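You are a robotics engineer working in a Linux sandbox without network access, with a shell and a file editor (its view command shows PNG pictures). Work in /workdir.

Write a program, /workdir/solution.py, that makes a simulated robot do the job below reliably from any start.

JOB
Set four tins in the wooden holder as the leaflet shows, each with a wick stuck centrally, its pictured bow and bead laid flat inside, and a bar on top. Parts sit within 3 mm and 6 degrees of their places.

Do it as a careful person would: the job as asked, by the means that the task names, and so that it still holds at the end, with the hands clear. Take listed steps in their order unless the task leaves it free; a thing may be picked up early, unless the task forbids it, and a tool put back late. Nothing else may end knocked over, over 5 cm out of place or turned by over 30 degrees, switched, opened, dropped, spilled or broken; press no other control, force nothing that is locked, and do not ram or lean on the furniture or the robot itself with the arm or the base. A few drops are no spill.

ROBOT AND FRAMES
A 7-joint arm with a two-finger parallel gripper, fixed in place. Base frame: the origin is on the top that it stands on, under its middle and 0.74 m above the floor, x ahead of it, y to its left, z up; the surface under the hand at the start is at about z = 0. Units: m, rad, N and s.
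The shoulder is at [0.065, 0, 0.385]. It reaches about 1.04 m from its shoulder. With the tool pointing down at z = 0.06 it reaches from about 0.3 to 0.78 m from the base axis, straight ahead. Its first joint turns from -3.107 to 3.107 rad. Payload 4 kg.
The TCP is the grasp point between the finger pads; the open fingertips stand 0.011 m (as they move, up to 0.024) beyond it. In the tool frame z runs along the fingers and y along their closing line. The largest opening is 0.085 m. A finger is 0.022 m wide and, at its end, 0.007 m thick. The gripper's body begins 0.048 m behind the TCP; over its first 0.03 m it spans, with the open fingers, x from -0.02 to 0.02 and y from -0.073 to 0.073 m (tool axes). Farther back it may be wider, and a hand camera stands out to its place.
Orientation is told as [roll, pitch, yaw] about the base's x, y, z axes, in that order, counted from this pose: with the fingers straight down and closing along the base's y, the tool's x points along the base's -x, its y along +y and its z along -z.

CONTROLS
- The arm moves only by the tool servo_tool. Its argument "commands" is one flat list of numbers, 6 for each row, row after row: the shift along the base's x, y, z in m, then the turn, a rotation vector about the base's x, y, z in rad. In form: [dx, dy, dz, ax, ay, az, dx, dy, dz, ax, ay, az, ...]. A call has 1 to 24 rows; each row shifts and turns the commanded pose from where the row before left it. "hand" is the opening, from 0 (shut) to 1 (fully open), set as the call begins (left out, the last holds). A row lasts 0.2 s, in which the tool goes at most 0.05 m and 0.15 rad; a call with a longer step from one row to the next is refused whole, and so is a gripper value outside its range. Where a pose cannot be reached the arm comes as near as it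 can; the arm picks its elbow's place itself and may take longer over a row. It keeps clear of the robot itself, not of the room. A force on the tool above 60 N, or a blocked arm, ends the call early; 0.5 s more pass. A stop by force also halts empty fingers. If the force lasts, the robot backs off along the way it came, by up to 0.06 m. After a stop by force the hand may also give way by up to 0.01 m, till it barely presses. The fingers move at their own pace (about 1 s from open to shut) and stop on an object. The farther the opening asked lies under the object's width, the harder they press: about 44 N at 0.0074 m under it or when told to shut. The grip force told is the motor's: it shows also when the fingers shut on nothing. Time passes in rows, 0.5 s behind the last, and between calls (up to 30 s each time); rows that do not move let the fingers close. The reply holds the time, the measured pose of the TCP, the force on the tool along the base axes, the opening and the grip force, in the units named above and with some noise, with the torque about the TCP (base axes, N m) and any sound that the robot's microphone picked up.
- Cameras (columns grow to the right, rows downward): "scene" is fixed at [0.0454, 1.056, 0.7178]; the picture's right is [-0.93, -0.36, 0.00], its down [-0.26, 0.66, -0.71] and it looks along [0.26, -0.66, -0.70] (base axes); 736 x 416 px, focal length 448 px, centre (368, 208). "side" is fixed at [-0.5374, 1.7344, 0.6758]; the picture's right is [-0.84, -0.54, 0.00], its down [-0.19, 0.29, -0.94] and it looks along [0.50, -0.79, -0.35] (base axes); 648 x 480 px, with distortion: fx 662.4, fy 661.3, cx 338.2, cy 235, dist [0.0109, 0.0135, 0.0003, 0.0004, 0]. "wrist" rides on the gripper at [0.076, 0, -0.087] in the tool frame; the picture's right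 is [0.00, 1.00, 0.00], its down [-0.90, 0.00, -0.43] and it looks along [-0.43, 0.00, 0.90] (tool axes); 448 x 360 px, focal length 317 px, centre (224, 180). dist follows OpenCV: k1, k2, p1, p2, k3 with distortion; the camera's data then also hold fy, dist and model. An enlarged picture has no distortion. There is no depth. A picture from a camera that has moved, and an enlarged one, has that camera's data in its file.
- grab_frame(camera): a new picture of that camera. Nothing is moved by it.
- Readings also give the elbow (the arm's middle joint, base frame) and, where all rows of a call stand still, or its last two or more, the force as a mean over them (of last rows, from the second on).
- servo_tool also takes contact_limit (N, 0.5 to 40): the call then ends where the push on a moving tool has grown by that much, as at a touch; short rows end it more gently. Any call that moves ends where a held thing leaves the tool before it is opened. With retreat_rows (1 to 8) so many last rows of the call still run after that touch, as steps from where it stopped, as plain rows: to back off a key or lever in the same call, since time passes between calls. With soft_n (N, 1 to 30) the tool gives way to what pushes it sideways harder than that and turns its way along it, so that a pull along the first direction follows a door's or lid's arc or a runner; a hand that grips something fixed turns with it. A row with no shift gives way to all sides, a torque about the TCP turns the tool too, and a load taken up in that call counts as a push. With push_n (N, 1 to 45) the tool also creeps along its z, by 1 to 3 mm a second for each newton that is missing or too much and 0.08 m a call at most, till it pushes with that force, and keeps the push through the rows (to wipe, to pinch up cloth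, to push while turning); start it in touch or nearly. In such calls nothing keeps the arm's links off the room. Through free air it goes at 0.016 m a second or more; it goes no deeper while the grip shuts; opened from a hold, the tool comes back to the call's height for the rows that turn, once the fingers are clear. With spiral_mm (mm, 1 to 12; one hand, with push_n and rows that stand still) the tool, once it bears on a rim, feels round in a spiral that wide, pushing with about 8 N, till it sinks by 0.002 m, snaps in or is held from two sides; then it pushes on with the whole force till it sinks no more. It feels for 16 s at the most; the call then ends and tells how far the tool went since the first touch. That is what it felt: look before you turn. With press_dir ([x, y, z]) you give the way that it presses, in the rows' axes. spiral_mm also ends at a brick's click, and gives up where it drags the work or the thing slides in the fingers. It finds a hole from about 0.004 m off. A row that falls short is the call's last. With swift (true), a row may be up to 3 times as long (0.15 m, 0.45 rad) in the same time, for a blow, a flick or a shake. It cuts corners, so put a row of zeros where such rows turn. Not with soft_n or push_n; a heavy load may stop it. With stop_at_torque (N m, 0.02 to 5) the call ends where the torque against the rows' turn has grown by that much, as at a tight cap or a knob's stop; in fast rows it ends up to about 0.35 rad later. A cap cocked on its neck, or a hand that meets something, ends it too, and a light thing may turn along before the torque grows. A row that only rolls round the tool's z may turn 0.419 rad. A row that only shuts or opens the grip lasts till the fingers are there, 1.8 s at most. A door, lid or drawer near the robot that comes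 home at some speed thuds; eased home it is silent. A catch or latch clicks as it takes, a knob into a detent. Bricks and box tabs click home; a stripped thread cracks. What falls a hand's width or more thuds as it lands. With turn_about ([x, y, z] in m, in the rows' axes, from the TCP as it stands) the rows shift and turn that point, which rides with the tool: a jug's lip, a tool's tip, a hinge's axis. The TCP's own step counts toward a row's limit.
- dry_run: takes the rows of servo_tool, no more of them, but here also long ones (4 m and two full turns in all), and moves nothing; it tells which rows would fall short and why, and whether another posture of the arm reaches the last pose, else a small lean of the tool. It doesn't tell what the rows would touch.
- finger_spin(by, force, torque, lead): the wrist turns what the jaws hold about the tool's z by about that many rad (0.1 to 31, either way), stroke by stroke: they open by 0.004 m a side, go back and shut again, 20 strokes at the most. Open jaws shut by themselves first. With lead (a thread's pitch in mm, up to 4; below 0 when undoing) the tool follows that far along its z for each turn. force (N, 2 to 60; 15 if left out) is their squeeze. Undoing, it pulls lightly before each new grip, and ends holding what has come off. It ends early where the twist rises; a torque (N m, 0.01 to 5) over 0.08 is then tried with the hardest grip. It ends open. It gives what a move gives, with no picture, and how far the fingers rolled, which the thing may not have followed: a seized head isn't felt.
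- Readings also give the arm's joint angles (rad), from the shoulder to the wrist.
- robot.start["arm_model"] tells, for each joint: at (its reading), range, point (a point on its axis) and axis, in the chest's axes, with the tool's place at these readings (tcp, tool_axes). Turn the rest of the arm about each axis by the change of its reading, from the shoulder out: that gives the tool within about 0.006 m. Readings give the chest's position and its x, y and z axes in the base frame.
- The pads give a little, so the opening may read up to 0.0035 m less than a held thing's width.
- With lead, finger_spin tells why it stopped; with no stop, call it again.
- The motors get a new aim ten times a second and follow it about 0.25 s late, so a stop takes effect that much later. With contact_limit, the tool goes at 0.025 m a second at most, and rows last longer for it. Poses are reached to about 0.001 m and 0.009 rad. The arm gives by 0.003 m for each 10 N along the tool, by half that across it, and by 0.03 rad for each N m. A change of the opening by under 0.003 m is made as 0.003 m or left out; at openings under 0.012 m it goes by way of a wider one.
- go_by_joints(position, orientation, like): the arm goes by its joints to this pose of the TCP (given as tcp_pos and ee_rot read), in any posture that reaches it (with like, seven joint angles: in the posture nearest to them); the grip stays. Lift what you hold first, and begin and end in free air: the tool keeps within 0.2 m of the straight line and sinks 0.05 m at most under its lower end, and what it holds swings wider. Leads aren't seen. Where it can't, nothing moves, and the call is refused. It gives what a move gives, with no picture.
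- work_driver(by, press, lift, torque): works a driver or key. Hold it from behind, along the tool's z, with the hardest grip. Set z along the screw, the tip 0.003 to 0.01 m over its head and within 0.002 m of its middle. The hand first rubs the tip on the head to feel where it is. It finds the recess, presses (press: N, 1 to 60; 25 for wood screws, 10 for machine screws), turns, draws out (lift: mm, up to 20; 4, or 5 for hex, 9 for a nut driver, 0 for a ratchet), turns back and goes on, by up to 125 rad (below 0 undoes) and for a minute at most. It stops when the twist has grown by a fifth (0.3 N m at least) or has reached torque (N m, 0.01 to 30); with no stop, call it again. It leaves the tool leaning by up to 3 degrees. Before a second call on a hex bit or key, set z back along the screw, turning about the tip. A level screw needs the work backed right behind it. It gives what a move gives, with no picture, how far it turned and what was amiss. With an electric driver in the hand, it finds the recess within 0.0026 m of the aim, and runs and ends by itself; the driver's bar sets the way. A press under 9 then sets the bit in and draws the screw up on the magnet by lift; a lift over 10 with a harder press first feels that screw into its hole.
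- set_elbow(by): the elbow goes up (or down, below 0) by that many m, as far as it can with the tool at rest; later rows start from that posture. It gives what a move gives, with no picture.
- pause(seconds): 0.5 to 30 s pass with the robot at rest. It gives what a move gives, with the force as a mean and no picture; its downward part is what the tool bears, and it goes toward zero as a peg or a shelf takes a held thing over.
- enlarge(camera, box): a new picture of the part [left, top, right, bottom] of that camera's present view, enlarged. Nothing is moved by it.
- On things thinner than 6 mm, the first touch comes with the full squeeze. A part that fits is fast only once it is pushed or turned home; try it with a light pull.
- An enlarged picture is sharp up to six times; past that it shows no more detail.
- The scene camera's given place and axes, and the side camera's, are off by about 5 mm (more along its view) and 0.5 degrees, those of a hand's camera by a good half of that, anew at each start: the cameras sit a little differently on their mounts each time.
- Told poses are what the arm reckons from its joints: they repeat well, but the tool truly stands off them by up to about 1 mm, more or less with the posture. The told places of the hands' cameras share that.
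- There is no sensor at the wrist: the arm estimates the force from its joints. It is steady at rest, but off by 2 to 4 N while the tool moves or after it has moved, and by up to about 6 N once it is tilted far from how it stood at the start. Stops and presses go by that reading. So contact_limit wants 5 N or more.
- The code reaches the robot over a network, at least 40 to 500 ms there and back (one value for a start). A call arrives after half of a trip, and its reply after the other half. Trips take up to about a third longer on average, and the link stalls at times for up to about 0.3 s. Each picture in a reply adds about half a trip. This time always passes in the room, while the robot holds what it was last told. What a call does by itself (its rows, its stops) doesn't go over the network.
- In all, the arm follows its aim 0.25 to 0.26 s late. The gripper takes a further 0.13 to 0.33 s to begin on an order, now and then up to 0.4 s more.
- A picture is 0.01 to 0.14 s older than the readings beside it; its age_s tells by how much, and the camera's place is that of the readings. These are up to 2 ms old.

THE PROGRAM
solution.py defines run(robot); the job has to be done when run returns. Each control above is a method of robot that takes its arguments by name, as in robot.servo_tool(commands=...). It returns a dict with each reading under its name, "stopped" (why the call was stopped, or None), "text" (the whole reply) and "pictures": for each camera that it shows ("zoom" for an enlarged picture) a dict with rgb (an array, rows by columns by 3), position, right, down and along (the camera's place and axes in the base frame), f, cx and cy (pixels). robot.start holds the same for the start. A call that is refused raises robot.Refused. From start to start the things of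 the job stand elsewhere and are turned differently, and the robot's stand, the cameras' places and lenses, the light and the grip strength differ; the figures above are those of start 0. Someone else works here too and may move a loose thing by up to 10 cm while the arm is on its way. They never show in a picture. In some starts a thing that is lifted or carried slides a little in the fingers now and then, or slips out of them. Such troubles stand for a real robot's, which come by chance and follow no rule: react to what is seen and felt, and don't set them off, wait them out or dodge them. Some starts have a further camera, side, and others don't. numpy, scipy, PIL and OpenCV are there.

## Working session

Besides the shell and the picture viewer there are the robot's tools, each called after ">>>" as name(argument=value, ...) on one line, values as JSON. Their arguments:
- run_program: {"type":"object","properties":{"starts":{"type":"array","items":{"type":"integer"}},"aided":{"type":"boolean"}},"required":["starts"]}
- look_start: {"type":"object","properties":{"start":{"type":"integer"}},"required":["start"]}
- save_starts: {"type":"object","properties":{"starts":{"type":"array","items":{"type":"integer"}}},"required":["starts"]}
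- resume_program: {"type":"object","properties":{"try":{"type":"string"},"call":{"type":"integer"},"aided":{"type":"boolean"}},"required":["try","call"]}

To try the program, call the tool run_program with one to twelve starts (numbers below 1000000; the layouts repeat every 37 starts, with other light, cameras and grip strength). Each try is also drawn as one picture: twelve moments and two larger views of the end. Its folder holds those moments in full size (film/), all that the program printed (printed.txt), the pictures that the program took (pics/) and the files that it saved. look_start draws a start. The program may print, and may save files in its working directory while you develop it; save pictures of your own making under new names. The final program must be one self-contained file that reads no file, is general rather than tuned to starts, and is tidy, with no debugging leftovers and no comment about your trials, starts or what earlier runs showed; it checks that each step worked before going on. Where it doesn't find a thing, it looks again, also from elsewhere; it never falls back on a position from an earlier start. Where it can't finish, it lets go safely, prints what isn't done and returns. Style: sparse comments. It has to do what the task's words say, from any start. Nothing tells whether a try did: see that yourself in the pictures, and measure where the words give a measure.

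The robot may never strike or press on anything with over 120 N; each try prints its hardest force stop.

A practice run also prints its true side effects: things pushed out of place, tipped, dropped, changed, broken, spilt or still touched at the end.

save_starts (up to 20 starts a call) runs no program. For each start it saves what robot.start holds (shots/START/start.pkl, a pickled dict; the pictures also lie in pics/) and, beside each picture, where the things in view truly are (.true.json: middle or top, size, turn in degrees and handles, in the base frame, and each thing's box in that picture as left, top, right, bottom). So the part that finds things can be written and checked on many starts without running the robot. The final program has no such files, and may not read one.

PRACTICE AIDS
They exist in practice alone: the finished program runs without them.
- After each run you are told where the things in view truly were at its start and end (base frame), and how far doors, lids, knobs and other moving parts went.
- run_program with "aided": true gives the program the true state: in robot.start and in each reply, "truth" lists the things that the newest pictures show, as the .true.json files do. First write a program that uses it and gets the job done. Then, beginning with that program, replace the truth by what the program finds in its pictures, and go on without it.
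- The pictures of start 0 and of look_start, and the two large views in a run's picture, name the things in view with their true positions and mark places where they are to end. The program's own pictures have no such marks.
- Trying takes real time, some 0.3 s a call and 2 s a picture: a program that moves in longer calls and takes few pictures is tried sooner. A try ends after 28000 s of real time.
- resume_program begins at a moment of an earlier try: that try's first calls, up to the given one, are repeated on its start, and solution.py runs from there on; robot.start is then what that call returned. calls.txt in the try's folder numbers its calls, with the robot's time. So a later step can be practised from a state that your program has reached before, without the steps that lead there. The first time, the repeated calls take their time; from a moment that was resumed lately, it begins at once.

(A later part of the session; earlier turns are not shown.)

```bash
        self.confirm(bow, k, foot, yaw, 0.0026)

    def put_bead(self, k):
        arm, bead = self.arm, self.held
        foot, yaw = self.carry_over(k, 0.064)
        goal = self.line_up(foot + 0.0004 * UP, None, 0.0015)
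        way = 0.015 * unit(yaw) + 0.07 * UP
        self.approach(goal, -way / 0.07, 0.056)
        self.approach(goal, -way / 0.07, 0.012)
        self.feel(goal.p - arm.pose.p)
        self.let_go(0.016, way=way)
        self.confirm(bead, k, foot, None, 0.0026)

    def put_bar(self, k):
        arm, bar, wick = self.arm, self.held, self.done["wick"][k]
        foot, yaw = self.carry_over(k, 0.042)
        tip = wick.foot + WICK_H * wick.axis
        goal = self.line_up(at_height(tip, foot[2]), yaw, 0.003)
        self.approach(goal, -UP, tip[2] + 0.003 - foot[2])
        self.feel(goal.p - 0.002 * UP - arm.pose.p)
        if arm.pose.p[2] > goal.p[2] + 0.003:
            self.check(arm.shift((tip[2] + 0.012 - self.in_hand().foot[2]) * UP))
            raise Slid("the bar does not go over the wick")
        self.let_go(0.022)
        self.confirm(bar, k, foot, yaw, 0.0026)

    # ---- the steps

    def loose(self, kind, k):
        parts = self.world.of(kind, placed=False)
        if kind in ("bow", "bead"):
            inks = self.world.palette.inks[kind]

            def unlike(part, ink):
                return np.linalg.norm((part.tone - ink)[1:])

            parts = [part for part in parts if unlike(part, inks[k]) < min(0.45, 0.1 + min(unlike(part, ink) for ink in inks))]
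        return parts

    def in_the_way(self, k):
        """Loose parts where the tin of pocket k has to go."""
        return [part for part in self.world.parts if not part.placed and part.kind != "tin"
                and np.linalg.norm((body_points(part) - self.world.pocket(k))[:, :2], axis=1).min() < TIN_R + 0.005]

    def recover(self):
        """Puts down what is still held, gets the hand clear and looks at the bench anew."""
        if self.held and self.holding():
            try:
                self.check(self.arm.shift(0.02 * UP))
                self.park()
            except Trouble:
                self.set_down_here()
        self.held = None
        self.arm.shift(-0.04 * self.arm.pose.axes[:, 2])
        self.look_again()

    def set_down_here(self):
        if self.held and self.holding():
            self.arm.shift(-max(0.0, lowest(self.arm.pose, finger_boxes(self.arm.gap) + self.load())) * UP, 0.004, contact_limit=5)
            self.arm.open_to(self.grip.wide)
        self.held = None

    def step(self, kind, k):
        setbacks = 0
        for _ in range(16):
            try:
                blocking = self.in_the_way(k) if kind == "tin" else []
                parts = blocking or self.loose(kind, k)
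                if not parts:
                    raise Trouble(f"no {kind} was found")
                self.take(parts, None if blocking else k)
                if self.grip.direct and not blocking:
                    getattr(self, "put_" + kind)(k)
                    return
                self.park()
            except Trouble as trouble:
                print(f"{kind} {k + 1}: {trouble}")
                if self.done[kind][k]:
                    return
                setbacks += 1
                if setbacks == 6:
                    break
                self.recover()
        raise Trouble(f"{kind} {k + 1} could not be put in")

    def work(self):
        self.get_bearings()
        for kind in self.done:
            for k in range(4):
                if kind == "bar":
                    wick = self.done["wick"][k]
                    self.update(wick, fit_wick(self.look_round(wick.middle, 0.036), wick, lift=0.0005, sway=0.05))
                self.step(kind, k)

    def finish(self):
        self.set_down_here()
        self.arm.shift(max(0.0, 0.2 - self.arm.pose.p[2]) * UP, 0.03)
        missing = [f"{kind} {k + 1}" for kind, parts in self.done.items() for k in range(4) if not parts[k]]
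        print("Not done: " + ", ".join(missing) if missing else "All four tins are ready.")


E
cat > src/z_run.py <<'E'
def run(robot):
    job = Job(robot)
    try:
        job.work()
    except (Trouble, robot.Refused) as trouble:
        print(f"Stopping: {trouble}")
    finally:
        job.finish()
E
sed -i 's/^from scipy.spatial.transform import Rotation/from scipy.spatial import cKDTree\nfrom scipy.spatial.transform import Rotation/' src/a_head.py
cat > exp/dev.py <<'E'
import time, pickle
np.set_printoptions(suppress=True, linewidth=200, precision=2)
def run(robot):
    job = Job(robot); t0=time.time(); LOG=open('log.txt','w'); VIEWS=[]
    def log(*a): print(f'{job.arm.reply["clock"]:.0f}s', *a, file=LOG, flush=True)
    def loc(p):
        h=job.world.holder
        return f'{p.kind} {np.append(h.into(p.foot),p.foot[2])*1000} yaw {np.degrees(wrap(p.yaw-h.yaw)):.1f}'+(f' ax {p.axis}' if p.kind=='wick' else '')+f' sc {p.score:.2f}'
    def hook(obj,name,after):
        f=getattr(obj,name)
        def g(*a,**k):
            r=f(*a,**k); after(r,*a,**k); return r
        setattr(obj,name,g)
    hook(job,'take_stock',lambda r,v:(log('STOCK',round(time.time()-t0),*['\n    '+loc(p) for p in job.world.parts if not p.placed]),pickle.dump(([(x.rgb.clip(0,255).astype(np.uint8),x.told,x.f,x.centre,x.gap) for x in v],job.mount,job.holder.origin,job.holder.yaw),open(f'survey{job.surveys}.pkl','wb'))))
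    hook(job,'apply',lambda r,m,h,v:log('mount',m*1000,h.origin*1000,np.degrees(h.yaw)))
    hook(job,'plan',lambda r,ps,k:log('PLAN',k,loc(r[0]),'cost',round(r[1].cost,2),'direct',r[1].direct,'rights',r[1].rights,'lean',np.degrees(r[1].pose.tilt).round(),'twist',round(r[1].pose.twist,2),'w',r[1].wide))
    n=[0]
    def seen(r,p,**k): log('  look #%d'%n[0],loc(r),'d',np.round(job.world.holder.into(r.foot)-job.world.holder.into(p.foot),5)*1000,round(np.degrees(wrap(r.yaw-p.yaw)),1))
    hook(job,'look_at',seen)
    def keep(r,*a): VIEWS.append((r.rgb.astype(np.uint8),r.told,r.f,r.centre,r.gap)); n[0]=len(VIEWS)-1
    hook(job,'close_up',keep)
    hook(job,'feel',lambda r,by:log('  feel',by*1000,r,'z',round(job.arm.pose.p[2]*1000,1),'F',job.arm.force))
    hook(job,'press',lambda r,f:log('  press',f,job.arm.force,round(job.arm.pose.p[2]*1000,1)))
    hook(job,'take',lambda r,*a:log('  took gap',job.arm.gap,job.arm.reply['grip_force'],'q',np.round(job.arm.reply['joint angles'],1)))
    hook(job,'park',lambda r:log('  parked'))
    hook(job,'study',lambda r,w:log('  studied',loc(w)))
    hook(job.arm,'note',lambda r,rep:r and log('  STOP',r[:150],'gap',rep['finger_gap']))
    hook(job.arm,'can_follow',lambda r,p:r or log('  dry run says no'))
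    import builtins
    globals()['print']=lambda *a,**k:(builtins.print(*a,**k), k.get('file') or builtins.print('!!',*a,file=LOG,flush=True))
    try:
        job.work()
    except (Trouble, robot.Refused) as trouble:
        print(f"Stopping: {trouble}")
    finally:
        job.finish()
        pickle.dump((VIEWS,job.mount,job.holder.origin,job.holder.yaw),open('views.pkl','wb'))
        print('real',round(time.time()-t0))
E
./build.sh exp/dev.py; python -c "import solution"; wc -l solution.py; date
```

```text
1784 solution.py
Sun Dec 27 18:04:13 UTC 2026
```

>>> run_program(starts=[0])

```text
start 0: the program ran to its end; ended at 928 s after 718 calls; force stops 0; side effects: none; picture: runs/019_start0/film.png
truly, at the start (base frame, m): unwicked tin middle [0.212, 0.672, 0.013], turned -129.0 degrees; tabbed wick middle [0.19, 0.301, 0.027], turned -136.0 degrees; puffy black bow middle [0.251, 0.247, 0.008], turned -80.0 degrees; large yellow bead middle [0.209, 0.201, 0.011], turned -90.0 degrees; wick bar middle [0.468, 0.701, 0.006], turned 145.0 degrees; unwicked tin middle [0.073, 0.474, 0.013], turned 24.0 degrees; tabbed wick middle [0.37, 0.261, 0.027], turned 70.0 degrees; puffy red bow middle [0.167, 0.247, 0.008], turned -105.0 degrees; large green bead middle [0.293, 0.201, 0.011], turned -90.0 degrees; wick bar middle [0.348, 0.554, 0.006], turned -97.0 degrees; unwicked tin middle [0.39, 0.443, 0.013], turned 142.0 degrees; tabbed wick middle [0.391, 0.089, 0.027], turned -164.0 degrees; puffy blue bow middle [0.293, 0.247, 0.008], turned -90.0 degrees; large pink bead middle [0.167, 0.201, 0.011], turned -90.0 degrees; wick bar middle [0.25, 0.568, 0.006], turned 98.0 degrees; unwicked tin middle [0.072, 0.671, 0.013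], turned -63.0 degrees
truly, at the end (base frame, m): unwicked tin middle [-0.005, 0.52, 0.013], turned -98.0 degrees; tabbed wick middle [0.19, 0.301, 0.027], turned -136.0 degrees; puffy black bow middle [0.251, 0.247, 0.008], turned -80.0 degrees; large yellow bead middle [0.209, 0.201, 0.011], turned -90.0 degrees; wick bar middle [0.468, 0.701, 0.006], turned 145.0 degrees; unwicked tin middle [0.189, 0.443, 0.019], turned 8.0 degrees; tabbed wick middle [0.37, 0.261, 0.027], turned 70.0 degrees; puffy red bow middle [0.167, 0.247, 0.008], turned -105.0 degrees; large green bead middle [0.293, 0.201, 0.011], turned -90.0 degrees; wick bar middle [0.348, 0.554, 0.006], turned -97.0 degrees; unwicked tin middle [0.39, 0.443, 0.013], turned 142.0 degrees; tabbed wick middle [0.391, 0.089, 0.027], turned -164.0 degrees; puffy blue bow middle [0.293, 0.247, 0.008], turned -90.0 degrees; large pink bead middle [0.167, 0.201, 0.011], turned -90.0 degrees; wick bar middle [0.25, 0.568, 0.006], turned 98.0 degrees; unwicked tin middle [0.095, 0.559, 0.013], turned -64.0 degrees
tin 1: the tin has slid in the fingers
tin 1: the tin has slid in the fingers
tin 1: the tin has slid in the fingers
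tin 1: the tin has slid in the fingers
tin 1: the tin has slid in the fingers
tin 1: the tin has slid in the fingers
Stopping: tin 1 could not be put in
Not done: tin 1, tin 2, tin 3, tin 4, wick 1, wick 2, wick 3, wick 4, bow 1, bow 2, bow 3, bow 4, bead 1, bead 2, bead 3, bead 4, bar 1, bar 2, bar 3, bar 4
real 407
```

```bash
cd /workdir && wc -l src/*.py && cat runs/019_start0/log.txt | head -100 && ls runs/019_start0 runs/019_start0/pics | head -80
```

```text
  104 src/a_head.py
  192 src/b_hand.py
  177 src/c_view.py
  396 src/d_find.py
  178 src/e_world.py
  120 src/f_grips.py
  579 src/g_job.py
    8 src/z_run.py
 1754 total
85s mount [-0.24 -0.72 -3.85 -2.    3.96  0.92 -0.34] [235.94 400.8    0.  ] 0.057638167211432334
138s mount [-0.57  0.12 -4.28 -0.67  4.51  0.42 -0.05] [235.88 400.53   0.  ] 0.05740106479952553
138s STOCK 67 
    tin [153.82  43.55   0.  ] yaw -0.1 sc 0.82 
    tin [-162.71   74.94    0.  ] yaw -0.1 sc 0.68 
    tin [-24.16 271.94   0.  ] yaw -0.1 sc 0.67 
    bar [ 14.35 167.85   0.  ] yaw 98.1 sc 0.98 
    bar [231.53 300.74   0.  ] yaw 145.1 sc 0.94 
    bar [112.8  153.98   0.  ] yaw 83.1 sc 0.88 
    bar [36.07 98.68  0.  ] yaw 4.5 sc 0.79 
    wick [ 154.96 -311.28   -0.62] yaw -0.1 ax [-0.    0.02  1.  ] sc 0.96 
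    wick [-45.8  -99.3    0.31] yaw -0.1 ax [-0.01  0.01  1.  ] sc 0.95 
    wick [ 134.14 -139.17   -0.22] yaw -0.1 ax [-0.  0.  1.] sc 0.90 
    wick [  14.11 -237.45   -0.1 ] yaw -0.1 ax [-0.    0.01  1.  ] sc 0.83 
    bead [ -68.86 -198.9     4.  ] yaw -150.6 sc 0.85 
    bow [ -69.   -152.84    4.  ] yaw -15.4 sc 0.82 
    bow [  57.08 -153.11    4.  ] yaw 0.0 sc 0.81 
    bow [ -27.   -153.01    4.  ] yaw 20.0 sc 0.81 
    bead [  57.19 -199.32    4.  ] yaw -126.7 sc 0.80 
    bead [  15.16 -198.97    4.  ] yaw -129.8 sc 0.79 
    bead [ -26.96 -198.88    4.  ] yaw -132.6 sc 0.78 
    bow [  15.39 -153.32    4.  ] yaw 9.9 sc 0.77
138s PLAN 0 tin [-162.71   74.94    0.  ] yaw -0.1 sc 0.68 cost 0.0 direct True rights False lean [ 0. -0.  0.] twist 0.03 w 0.072
158s   look #0 tin [-162.93   75.24    0.  ] yaw -0.1 sc 0.69 d [-0.22  0.3 ] 0.0
162s   feel [  0.28   0.21 -19.65] False z 34.0 F [-2.3  1.5 -0.2]
172s   took gap 0.0572 8.4 q [ 1.4  0.9 -0.3  1.7  0.4  0.6 -0.3]
174s   look #1 tin [-47.04  43.4   25.9 ] yaw -15.0 sc 0.42 d [-1.    0.61] 0.0
!! tin 1: the tin has slid in the fingers
182s   feel [  0.16   0.24 -10.  ] False z 33.8 F [0.8 1.  0.8]
187s   parked
276s STOCK 134 
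    tin [153.73  43.43   0.  ] yaw -0.1 sc 0.78 
    tin [-180.3    39.95    0.  ] yaw -0.1 sc 0.73 
    tin [-24.01 272.07   0.  ] yaw -0.1 sc 0.65 
    tin [-164.05  271.58    0.  ] yaw -0.1 sc 0.57 
    bar [36.04 98.88  0.  ] yaw 4.5 sc 0.88 
    bar [112.41 153.51   0.  ] yaw 82.9 sc 0.88 
    bar [231.73 300.39   0.  ] yaw 145.0 sc 0.83 
    bar [ 14.87 167.51   0.  ] yaw 98.0 sc 0.72 
    wick [-46.   -99.26  -0.33] yaw -0.1 ax [-0.    0.01  1.  ] sc 0.96 
    wick [ 134.02 -139.05    0.04] yaw -0.1 ax [-0.  0.  1.] sc 0.92 
    wick [  13.83 -237.07   -0.06] yaw -0.1 ax [-0.  0.  1.] sc 0.91 
    wick [ 154.77 -311.2    -1.02] yaw -0.1 ax [ 0. -0.  1.] sc 0.87 
    bead [ -69.21 -198.81    4.  ] yaw -83.0 sc 0.85 
    bow [ -69.23 -152.89    4.  ] yaw -14.8 sc 0.82 
    bow [  57.08 -152.93    4.  ] yaw -0.1 sc 0.82 
    bow [ -27.17 -152.85    4.  ] yaw 20.0 sc 0.81 
    bead [  56.9  -198.86    4.  ] yaw -91.1 sc 0.80 
    bead [  14.74 -198.94    4.  ] yaw -86.5 sc 0.79 
    bow [  15.08 -153.27    4.  ] yaw 9.7 sc 0.79 
    bead [ -27.16 -198.95    4.  ] yaw -118.1 sc 0.77
276s PLAN 0 tin [-180.3    39.95    0.  ] yaw -0.1 sc 0.73 cost 0.0 direct True rights False lean [ 0. -0.  0.] twist -0.01 w 0.072
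296s   look #2 tin [-180.41   39.98    0.  ] yaw -0.1 sc 0.70 d [-0.11  0.03] 0.0
300s   feel [  0.23  -0.37 -20.15] False z 33.6 F [-1.8 -0.7  0.9]
306s   took gap 0.0569 8.8 q [ 1.5  0.8 -0.   1.9  0.1  0.4 -0.1]
309s   look #3 tin [-46.48  42.08  26.1 ] yaw -15.2 sc 0.41 d [-0.41 -0.46] 0.0
!! tin 1: the tin has slid in the fingers
320s   feel [ -0.47  -0.2  -10.  ] False z 34.8 F [-1.7 -0.2  0.8]
326s   parked
421s STOCK 203 
    tin [-201.11   20.69    0.  ] yaw -0.1 sc 0.85 
    tin [153.9   43.62   0.  ] yaw -0.1 sc 0.83 
    tin [-164.05  271.5     0.  ] yaw -0.1 sc 0.73 
    tin [-24.03 272.28   0.  ] yaw -0.1 sc 0.71 
    bar [35.96 99.13  0.  ] yaw 4.7 sc 0.87 
    bar [231.95 300.77   0.  ] yaw 145.2 sc 0.85 
    bar [ 14.33 167.98   0.  ] yaw 97.9 sc 0.85 
    bar [112.96 154.02   0.  ] yaw 83.0 sc 0.78 
    wick [ 154.66 -310.97    1.03] yaw -0.1 ax [-0.    0.01  1.  ] sc 0.97 
    wick [-45.82 -99.3   -0.32] yaw -0.1 ax [-0.    0.01  1.  ] sc 0.95 
    wick [ 133.88 -139.03    0.04] yaw -0.1 ax [-0.    0.01  1.  ] sc 0.94 
    wick [  14.06 -237.34    0.5 ] yaw -0.1 ax [0. 0. 1.] sc 0.87 
    bead [ -69.17 -198.87    4.  ] yaw -162.9 sc 0.85 
    bow [  57.18 -153.17    4.  ] yaw 0.1 sc 0.82 
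    bow [ -69.1  -152.96    4.  ] yaw -14.8 sc 0.81 
    bow [ -26.87 -153.04    4.  ] yaw 20.1 sc 0.81 
    bead [  57.2  -198.99    4.  ] yaw -97.2 sc 0.80 
    bead [  15.08 -199.19    4.  ] yaw -84.0 sc 0.79 
    bow [  15.25 -153.25    4.  ] yaw 9.9 sc 0.78 
    bead [ -27.14 -198.9     4.  ] yaw -145.2 sc 0.76
421s PLAN 0 tin [-164.05  271.5     0.  ] yaw -0.1 sc 0.73 cost 0.0 direct True rights False lean [ 0. -0.  0.] twist 0.02 w 0.072
445s   look #4 tin [-164.08  271.71    0.  ] yaw -0.1 sc 0.75 d [-0.03  0.22] 0.0
449s   feel [  0.03  -0.32 -20.05] False z 33.2 F [-3.2 -0.5 -1.2]
460s   took gap 0.0576 12.7 q [ 1.3  1.3 -0.7  0.8  0.7  1.2 -0.3]
465s   look #5 tin [-46.63  43.44  25.6 ] yaw -15.0 sc 0.42 d [-0.53 -0.12] 0.0
!! tin 1: the tin has slid in the fingers
474s   feel [-0.31 -0.29 -9.8 ] False z 34.9 F [-2.1  1.2 -0.7]
480s   parked
572s STOCK 268 
    tin [153.9   43.66   0.  ] yaw -0.1 sc 0.85 
    tin [-141.4   159.13    0.  ] yaw -0.1 sc 0.75 
    tin [-23.9  272.22   0.  ] yaw -0.1 sc 0.71 
    tin [-201.09   20.48    0.  ] yaw -0.1 sc 0.69 
    bar [232.01 300.57   0.  ] yaw 145.1 sc 0.99 
    bar [ 14.97 167.63   0.  ] yaw 98.1 sc 0.88 
    bar [36.22 98.94  0.  ] yaw 4.6 sc 0.86 
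    bar [112.96 153.93   0.  ] yaw 83.1 sc 0.85 
    wick [ 154.94 -311.01   -0.46] yaw -0.1 ax [-0.01  0.02  1.  ] sc 0.97 
    wick [ 133.88 -139.23    0.02] yaw -0.1 ax [-0.    0.01  1.  ] sc 0.95 
    wick [-45.83 -99.3   -0.1 ] yaw -0.1 ax [-0.01  0.01  1.  ] sc 0.93 
runs/019_start0:
calls.txt
film
film.png
log.txt
pics
printed.txt
solution.py
survey1.pkl
survey2.pkl
survey3.pkl
survey4.pkl
survey5.pkl
survey6.pkl
views.pkl

runs/019_start0/pics:
000_scene.json
000_scene.png
000_side.json
000_side.png
000_wrist.json
000_wrist.png
006_zoom.json
006_zoom.png
007_zoom.json
007_zoom.png
008_zoom.json
008_zoom.png
009_zoom.json
009_zoom.png
013_zoom.json
013_zoom.png
014_zoom.json
014_zoom.png
015_zoom.json
015_zoom.png
016_zoom.json
016_zoom.png
020_zoom.json
020_zoom.png
021_zoom.json
021_zoom.png
022_zoom.json
022_zoom.png
023_zoom.json
023_zoom.png
027_zoom.json
027_zoom.png
028_zoom.json
028_zoom.png
029_zoom.json
029_zoom.png
030_zoom.json
030_zoom.png
034_zoom.json
034_zoom.png
035_zoom.json
035_zoom.png
036_zoom.json
036_zoom.png
037_zoom.json
037_zoom.png
041_zoom.json
041_zoom.png
042_zoom.json
042_zoom.png
043_zoom.json
043_zoom.png
044_zoom.json
044_zoom.png
048_zoom.json
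048_zoom.png
049_zoom.json
049_zoom.png
050_zoom.json
050_zoom.png
051_zoom.json
051_zoom.png
055_zoom.json
```

```bash
cd /workdir && cat src/a_head.py src/b_hand.py
```

```text
"""Sets four candle tins in their holder, each with a wick, a bow, a bead and a bar."""
import itertools
from dataclasses import dataclass, field, replace
from functools import cached_property

import cv2
import numpy as np
from scipy import ndimage
from scipy.optimize import least_squares, minimize
from scipy.spatial import cKDTree
from scipy.spatial.transform import Rotation

UP = np.array([0.0, 0.0, 1.0])

# Sizes in metres. The holder's x runs from a label to its pocket, its y along the bars.
HOLDER_LOW, HOLDER_HIGH, HOLDER_TOP = np.array([-0.099, -0.0885]), np.array([0.0885, 0.0885]), 0.014
POCKETS = np.array([[-0.046, 0.043], [0.046, 0.043], [0.046, -0.043], [-0.046, -0.043]])
POCKET_R, POCKET_FLOOR = 0.026, 0.006
LABELS, LABEL_HALF = POCKETS + [-0.041, 0.0], np.array([0.0076, 0.024])
DISCS, SYMBOLS = LABELS + [0.0, -0.0134], LABELS + [0.0, 0.0091]
TIN_R, TIN_FOOT_R, TIN_H, TIN_FLOOR = 0.0285, 0.023, 0.026, 0.002
WICK_H, TAB_R, STEM_R = 0.054, 0.0075, 0.00115
BAR_HALF, BAR_H = np.array([0.038, 0.007]), 0.011
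BEAD_R, BEAD_MID = 0.0074, 0.007
BOW_HALF, BOW_H = np.array([0.0065, 0.0115]), 0.008


class Trouble(Exception):
    """A step did not work out."""


def unit(angle):
    return np.array([np.cos(angle), np.sin(angle), 0.0])


def wrap(angle):
    return (angle + np.pi) % (2 * np.pi) - np.pi


def heading(v):
    return np.arctan2(v[1], v[0])


def turn(rotvec):
    return Rotation.from_rotvec(rotvec).as_matrix()


def at_height(p, z):
    return np.array([p[0], p[1], z])


def apart(a, b):
    return float(np.hypot(a[0] - b[0], a[1] - b[1]))


def ring(radius, z, n=36):
    a = np.arange(n) * 2 * np.pi / n
    return np.column_stack([radius * np.cos(a), radius * np.sin(a), np.full(n, z)])


def corners(low, high):
    return np.array(list(itertools.product(*zip(low, high))), float)


def lattice(low, high, step):
    axes = [np.linspace(a, b, int(np.ceil((b - a) / step)) + 1) for a, b in zip(low, high)]
    return np.stack(np.meshgrid(*axes), -1).reshape(-1, len(axes))


@dataclass
class Frame:
    """A place and a heading on the bench."""
    origin: np.ndarray
    yaw: float = 0.0

    def out(self, local, z=0.0):
        local = np.asarray(local, float)
        return (at_height(self.origin, z) + local[..., :1] * unit(self.yaw)
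                + local[..., 1:2] * unit(self.yaw + np.pi / 2))

    def into(self, points):
        d = np.asarray(points)[..., :2] - self.origin[:2]
        return np.stack([d @ unit(self.yaw)[:2], d @ unit(self.yaw + np.pi / 2)[:2]], -1)


class Grid:
    """A square raster about the origin of a frame; columns follow its x and rows its y."""

    def __init__(self, frame, half, step):
        self.frame, self.step, self.mid = frame, step, int(round(half / step))
        axis = np.arange(-self.mid, self.mid + 1) * step
        self.local = np.stack(np.meshgrid(axis, axis), -1)
        self.shape = self.local.shape[:2]

    def points(self, z):
        return self.frame.out(self.local, z)

    def place(self, col, row, z=0.0):
        return self.frame.out((np.array([col, row]) - self.mid) * self.step, z)

    def cell(self, points):
        return self.frame.into(points) / self.step + self.mid


# ---------------------------------------------------------------- the hand and the arm

CAMERA_AT, CAMERA_TILT = np.array([0.076, 0.0, -0.087]), 0.445
CAMERA_AXES = np.array([[0, 1, 0], [-np.cos(CAMERA_TILT), 0, -np.sin(CAMERA_TILT)],
                        [-np.sin(CAMERA_TILT), 0, np.cos(CAMERA_TILT)]])
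SHOULDER, WRIST_TO_TCP = np.array([0.06, 0.0, 0.385]), 0.3095
FULL_GAP, PAD_HALF = 0.085, 0.011


@dataclass
class Pose:
    """The TCP and the tool's axes (columns: camera side, closing line, fingers)."""
    p: np.ndarray
    axes: np.ndarray

    def out(self, local):
        return self.p + np.asarray(local) @ self.axes.T

    def into(self, points):
        return (np.asarray(points) - self.p) @ self.axes

    def moved(self, shift):
        return Pose(self.p + shift, self.axes)

    def backed(self, distance):
        return self.moved(-distance * self.axes[:, 2])

    @property
    def wrist(self):
        return self.p - WRIST_TO_TCP * self.axes[:, 2] - SHOULDER

    @property
    def tilt(self):
        axis = np.cross(UP, -self.axes[:, 2])
        return axis / max(np.linalg.norm(axis), 1e-9) * np.arccos(np.clip(-self.axes[2, 2], -1, 1))

    @property
    def twist(self):
        """How far the camera is turned from pointing away from the robot."""
        return wrap(heading(turn(-self.tilt) @ self.axes[:, 0]) - heading(self.wrist))


def tool_axes(side, lean=0.0, toward=0.0):
    """The camera to the heading `side`, the top of the hand leaning to the heading `toward`."""
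    upright = np.column_stack([unit(side), unit(side - np.pi / 2), -UP])
    return turn(lean * np.cross(UP, unit(toward))) @ upright


def tip_reach(gap):
    """How far the fingertips stand beyond the TCP."""
    return np.sqrt(0.0575 ** 2 - (gap / 2 - 0.0055) ** 2) - 0.033


def finger_boxes(gap):
    tip, y = tip_reach(gap), gap / 2
    one = [((-PAD_HALF, y, tip - 0.04), (PAD_HALF, y + 0.0075, tip)),
           ((-0.008, y, tip - 0.03), (0.008, y + 0.0135, tip - 0.008)),
           ((-0.0195, y - 0.004, tip - 0.06), (0.0195, y + 0.03, tip - 0.032))]
    other = [((low[0], -high[1], low[2]), (high[0], -low[1], high[2])) for low, high in one]
    return one + other


def body_boxes(gap):
    half = 0.058 + 0.18 * gap
    return [((-0.022, -half, -0.085), (0.022, half, -0.045)),
            ((-0.046, -0.046, -0.35), (0.046, 0.046, -0.07)),
            ((0.03, -0.025, -0.125), (0.105, 0.025, -0.068)),
            ((0.03, -0.047, -0.21), (0.085, 0.047, -0.15)),
            ((-0.075, -0.025, -0.11), (-0.03, 0.025, -0.055))]


def lowest(pose, boxes):
    return min(pose.out(corners(low, high))[:, 2].min() for low, high in boxes)


def camera_pose(target, distance, side, slant):
    """The pose from which the camera looks at a target; with slant 0 it looks straight down."""
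    axes = tool_axes(side, CAMERA_TILT + slant, side + np.pi)
    return Pose(target - axes @ (distance * CAMERA_AXES[2] + CAMERA_AT), axes)


def within_reach(pose):
    wrist = pose.wrist
    span = np.linalg.norm(wrist)
    if span > 0.725 or np.hypot(*wrist[:2]) < 0.252 or abs(pose.twist) > 2.75:
        return False
    upper, fore = 0.4207, 0.3144
    slope = np.arccos(wrist[2] / span) + np.arccos((fore ** 2 + span ** 2 - upper ** 2) / (2 * fore * span))
    forearm = np.sin(slope) * unit(heading(wrist)) + np.cos(slope) * UP
    return forearm @ pose.axes[:, 2] > np.cos(1.95)


def sweep(start, twist, goal):
    """Poses from start to goal that go round the robot and spare the last joint its stop."""
    a, b = start.wrist, goal.wrist
    swing = wrap(heading(b) - heading(a))
    size = max(np.linalg.norm(goal.p - start.p) / 0.035, np.linalg.norm(b - a) / 0.04, abs(swing) / 0.1,
               np.hypot(goal.twist - twist + swing, np.linalg.norm(goal.tilt - start.tilt)) / 0.12)
    poses = []
    for s in np.linspace(0, 1, int(size) + 2)[1:]:
        bearing = heading(a) + s * swing
        axes = turn(start.tilt + s * (goal.tilt - start.tilt)) @ tool_axes(bearing + twist + s * (goal.twist - twist))
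        out = (1 - s) * np.hypot(*a[:2]) + s * np.hypot(*b[:2])
        p = SHOULDER + out * unit(bearing) + WRIST_TO_TCP * axes[:, 2]
        poses.append(Pose(at_height(p, start.p[2] + s * (goal.p[2] - start.p[2])), axes))
    return poses


def line(start, goal, step=0.03):
    spin = Rotation.from_matrix(goal.axes @ start.axes.T).as_rotvec()
    n = int(max(np.linalg.norm(goal.p - start.p) / step, np.linalg.norm(spin) / 0.12)) + 1
    return [Pose(start.p + (goal.p - start.p) * k / n, turn(spin * k / n) @ start.axes) for k in range(1, n + 1)]


def rows_of(start, poses):
    rows = []
    for a, b in zip([start] + poses, poses):
        for c in line(a, b, 0.048):
            rows.append([*(c.p - a.p), *Rotation.from_matrix(c.axes @ a.axes.T).as_rotvec()])
            a = c
    return rows


class Arm:
    def __init__(self, robot):
        self.robot, self.level = robot, 0.0
        self.note(robot.start)

    def note(self, reply):
        self.reply, self.gap = reply, reply["finger_gap"]
        axes = Rotation.from_euler("xyz", reply["ee_rot"]).as_matrix() @ np.diag([-1.0, 1.0, -1.0])
        self.pose = Pose(np.array(reply["tcp_pos"]) - self.level * UP, axes)
        self.force = np.array(reply["wrist_force"], float)
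        return reply["stopped"]

    @property
    def twist(self):
        q = self.reply["joint angles"]
        wound = q[6] + q[4] * np.cos(q[5])
        return wound + wrap(self.pose.twist - wound)

    def send(self, rows, **options):
        """Runs the rows; tells why they were stopped, or None."""
        for k in range(0, len(rows), 24):
            commands = [float(x) for row in rows[k:k + 24] for x in row]
            stopped = self.note(self.robot.servo_tool(commands=commands, **options))
            if stopped:
                return stopped
        return None

    def follow(self, poses, **options):
        return self.send(rows_of(self.pose, poses) + [[0.0] * 6], **options)

    def shift(self, by, step=0.02, **options):
        n = int(np.linalg.norm(by) / step) + 1
        return self.send([[*(np.asarray(by) / n), 0.0, 0.0, 0.0]] * n, **options)

    def rest(self, rows=2):
        return self.send([[0.0] * 6] * rows)

    def open_to(self, gap):
        return self.send([[0.0] * 6], hand=float(np.clip(gap / FULL_GAP, 0, 1)))

    def settle(self, goal, tolerance=0.0005):
        """Works off what is left between the TCP and its goal."""
        for _ in range(4):
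            miss = goal.p - self.pose.p
            if np.linalg.norm(miss) < tolerance:
                break
            stopped = self.shift(0.6 * miss)
            if stopped:
                return stopped
        return None

    def raise_elbow(self):
        aside = (np.array(self.reply["elbow"]) - SHOULDER) @ unit(heading(self.pose.wrist) + np.pi / 2)
        if abs(aside) > 0.1:
            try:
                self.note(self.robot.set_elbow(by=0.1))
            except self.robot.Refused:
                pass

    def can_follow(self, poses):
        keep = sorted(set(np.linspace(0, len(poses) - 1, 12).round().astype(int)))
        poses = [self.pose] + [poses[k] for k in keep]
        rows = [[*(b.p - a.p), *Rotation.from_matrix(b.axes @ a.axes.T).as_rotvec()] for a, b in zip(poses, poses[1:])]
        try:
            return "fall short" not in self.robot.dry_run(commands=[float(x) for row in rows for x in row])["text"]
        except self.robot.Refused:
            return False
```

```bash
cd /workdir && cat src/c_view.py
```

```text
# ---------------------------------------------------------------- pictures

class View:
    """A picture with its camera; for the hand's camera also the opening of the fingers."""

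    def __init__(self, picture, gap=None):
        self.rgb = np.asarray(picture["rgb"], np.float32)
        self.told = np.array(picture["position"], float), np.array([picture[k] for k in ("right", "down", "along")], float)
        self.position, self.axes = self.told
        self.f, self.centre = picture["f"], np.array([picture["cx"], picture["cy"]]) - 0.5
        self.gap = gap
        self.free = np.ones(self.rgb.shape[:2], np.float32)

    def mounted(self, error):
        """Allows for the camera sitting off its told place, and masks the fingers and the robot's stand."""
        position, axes = self.told[0] - error[6] * UP, self.told[1]
        self.position, self.axes = position + error[:3] @ axes, turn(error[3:6]).T @ axes
        tool = Pose(position - axes.T @ CAMERA_AXES @ CAMERA_AT, axes.T @ CAMERA_AXES)
        self.free[:] = 1
        for low, high in finger_boxes(self.gap):
            self.free[self.outline(tool.out(corners(low, high)))] = 0
        stand = corners(*STAND)
        if ((stand - self.position) @ self.axes[2]).min() > 0.02:
            self.free[self.outline(stand)] = 0
        return self

    def project(self, points):
        d = (np.asarray(points) - self.position) @ self.axes.T
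        return self.centre + self.f * d[..., :2] / np.maximum(d[..., 2:], 1e-3)

    def ray_to(self, pixel, z):
        ray = np.append((np.asarray(pixel) - self.centre) / self.f, 1.0) @ self.axes
        return self.position + ray * (z - self.position[2]) / ray[2]

    def scale(self, point):
        """Pixels to the metre at a point."""
        return self.f / max((point - self.position) @ self.axes[2], 1e-3)

    def outline(self, points):
        hull = cv2.convexHull(np.clip(self.project(points) * 8, -2e5, 2e5).astype(np.int32))
        return cv2.fillConvexPoly(np.zeros(self.free.shape, np.uint8), hull, 1, shift=3) > 0

    def sample(self, points, image=None):
        image = self.rgb if image is None else image
        pixels = np.clip(self.project(points), -9, 9e3).astype(np.float32)
        flat = pixels.reshape(-1, pixels.shape[-2], 2)
        values = cv2.remap(np.asarray(image, np.float32), flat, None, cv2.INTER_LINEAR)
        return values.reshape(pixels.shape[:-1] + image.shape[2:])

    def sees(self, points):
        return self.sample(points, self.free) > 0.99

    def warp(self, grid, z, image):
        """The image laid on a level grid at the height z."""
        first, across, down = grid.place(0, 0, z), grid.place(1, 0, z), grid.place(0, 1, z)
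        lens = np.array([[self.f, 0, self.centre[0]], [0, self.f, self.centre[1]], [0, 0, 1]])
        matrix = lens @ self.axes @ np.column_stack([across - first, down - first, first - self.position])
        return cv2.warpPerspective(np.asarray(image, np.float32), matrix, grid.shape[::-1],
                                   flags=cv2.INTER_LINEAR | cv2.WARP_INVERSE_MAP)

    @cached_property
    def tone(self):
        """Brightness and two colour ratios, as logarithms: shade and exposure change only the first."""
        r, g, b = np.moveaxis(np.log(cv2.GaussianBlur(self.rgb, (0, 0), 0.7) + 10), -1, 0)
        return np.dstack([(r + g + b) / 3, r - g, b - g])


def stitch(tiles):
    """One picture from two rows of two, with their exposures evened out."""
    def join(a, b):
        gain = np.median((a[:, -1].sum(-1) + 10) / (b[:, 0].sum(-1) + 10))
        return np.hstack([a / np.sqrt(gain), b * np.sqrt(gain)])

    upper, lower = (join(*(np.float32(tile["rgb"]) for tile in row)).swapaxes(0, 1) for row in tiles)
    return dict(tiles[0][0], rgb=np.ascontiguousarray(join(upper, lower).swapaxes(0, 1)))


def mosaic(views, grid, z, measure):
    """The mean of measure(view) over the views that see each cell, and their number."""
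    total, count = 0.0, 0.0
    for view in views:
        seen = view.warp(grid, z, view.free) > 0.99
        values = view.warp(grid, z, measure(view))
        total, count = total + values * (seen if values.ndim == 2 else seen[..., None]), count + seen
    return np.float32(total / np.maximum(count if total.ndim == 2 else count[..., None], 1)), count


def ramp(x, low, high):
    return np.clip((x - low) / (high - low), 0, 1)


def warmth(rgb):
    return (rgb[..., 0] - rgb[..., 2]) / (rgb.sum(-1) + 30)


def holder_pattern(local):
    wood = np.all((local > HOLDER_LOW) & (local < HOLDER_HIGH), -1)
    for label in LABELS:
        wood &= ~np.all(abs(local - label) < LABEL_HALF, -1)
    return wood.astype(np.float32)


def find_holder(view, about, half, step, yaws):
    """The best match of the wooden block with its four labels, and how good it is."""
    grid = Grid(Frame(about), half + 0.125, step)
    points = grid.points(HOLDER_TOP)
    image = warmth(view.sample(points))
    seen = view.sees(points)
    image = np.where(seen, image, np.median(image[seen]) if seen.any() else 0).astype(np.float32)
    patch = Grid(Frame(np.zeros(3)), 0.125, step)
    best = (0.0, None)
    for yaw in yaws:
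        pattern = cv2.GaussianBlur(holder_pattern(Frame(np.zeros(3), yaw).into(patch.points(0))), (0, 0), 0.7)
        _, score, _, (col, row) = cv2.minMaxLoc(cv2.matchTemplate(image, pattern, cv2.TM_CCOEFF_NORMED))
        if score > best[0]:
            best = (score, Frame(grid.place(col + patch.mid, row + patch.mid), yaw))
    return best[1], best[0]


def peak(scores):
    """The place of the highest score, between the cells, as (column, row), and that score."""
    _, top, _, (col, row) = cv2.minMaxLoc(scores)
    place = np.array([col, row], float)
    if 0 < col < scores.shape[1] - 1 and 0 < row < scores.shape[0] - 1:
        for k, (a, b) in enumerate((scores[row, [col - 1, col + 1]], scores[[row - 1, row + 1], col])):
            place[k] += 0.5 * (b - a) / max(2 * top - a - b, 1e-9)
    return place, top


def label_ink(local):
    """Masks of the bead's disc and of the bow's symbol on a label."""
    disc = np.linalg.norm(local - (DISCS - LABELS)[0], axis=-1) < 0.0058
    across, along = np.moveaxis(abs(local - (SYMBOLS - LABELS)[0]), -1, 0)
    return disc, (along < 0.0113) & (across < np.maximum(0.0016, 0.52 * along))


def find_label(view, holder, k):
    """The pixel at the middle of a label, or None."""
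    grid = Grid(Frame(holder.out(LABELS[k]), holder.yaw), 0.036, 0.0003)
    points = grid.points(HOLDER_TOP)
    paper = np.all(abs(grid.local) < LABEL_HALF, -1)
    if not view.sees(points)[np.all(abs(grid.local) < LABEL_HALF + 0.005, -1)].all():
        return None
    rgb = view.sample(points)
    white = np.percentile(rgb[paper], 85, axis=0)
    image = np.clip(((rgb / white).min(-1) - 0.6) / 0.35, 0, 1).astype(np.float32)
    disc, symbol = label_ink(grid.local)
    half = np.round((LABEL_HALF + 0.002) / grid.step).astype(int)
    pattern = cv2.GaussianBlur((paper & ~disc & ~symbol).astype(np.float32), (0, 0), 1.5)
    pattern = pattern[grid.mid - half[1]:grid.mid + half[1] + 1, grid.mid - half[0]:grid.mid + half[0] + 1]
    place, score = peak(cv2.matchTemplate(image, pattern, cv2.TM_CCOEFF_NORMED))
    return view.project(grid.place(*(place + half), HOLDER_TOP)) if score > 0.65 else None


def calibrate(views, holder):
    """From the labels: the hand camera's mounting error with the bench's height, and the holder's frame."""
    sights = [(view, k, find_label(view, holder, k)) for view in views for k in range(4)]
    sights = [sight for sight in sights if sight[2] is not None]
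    if len(sights) < 14:
        raise Trouble("the holder's labels were not seen often enough")

    def misses(x):
        labels = Frame(x[6:9], x[9]).out(LABELS, HOLDER_TOP + x[8])
        camera_turn, out = turn(x[3:6]), []
        for view, k, pixel in sights:
            position, axes = view.told
            d = ((labels[k] - position) @ axes.T - x[:3]) @ camera_turn
            out.append((view.centre + view.f * d[:2] / d[2] - pixel) * d[2] / view.f / 0.0004)
        return np.concatenate(out + [x[:3] / 0.006, x[3:6] / 0.01, x[8:9] / 0.002])

    fit = least_squares(misses, np.r_[np.zeros(6), holder.origin[:2], 0.0, holder.yaw], loss="soft_l1", x_scale=0.001)
    spread = 0.0004 * np.median(abs(fit.fun[:-7]))
    if spread > 0.001:
        raise Trouble("the hand's camera could not be calibrated")
    return np.append(fit.x[:6], fit.x[8]), Frame(at_height(fit.x[6:8], 0.0), fit.x[9])
```

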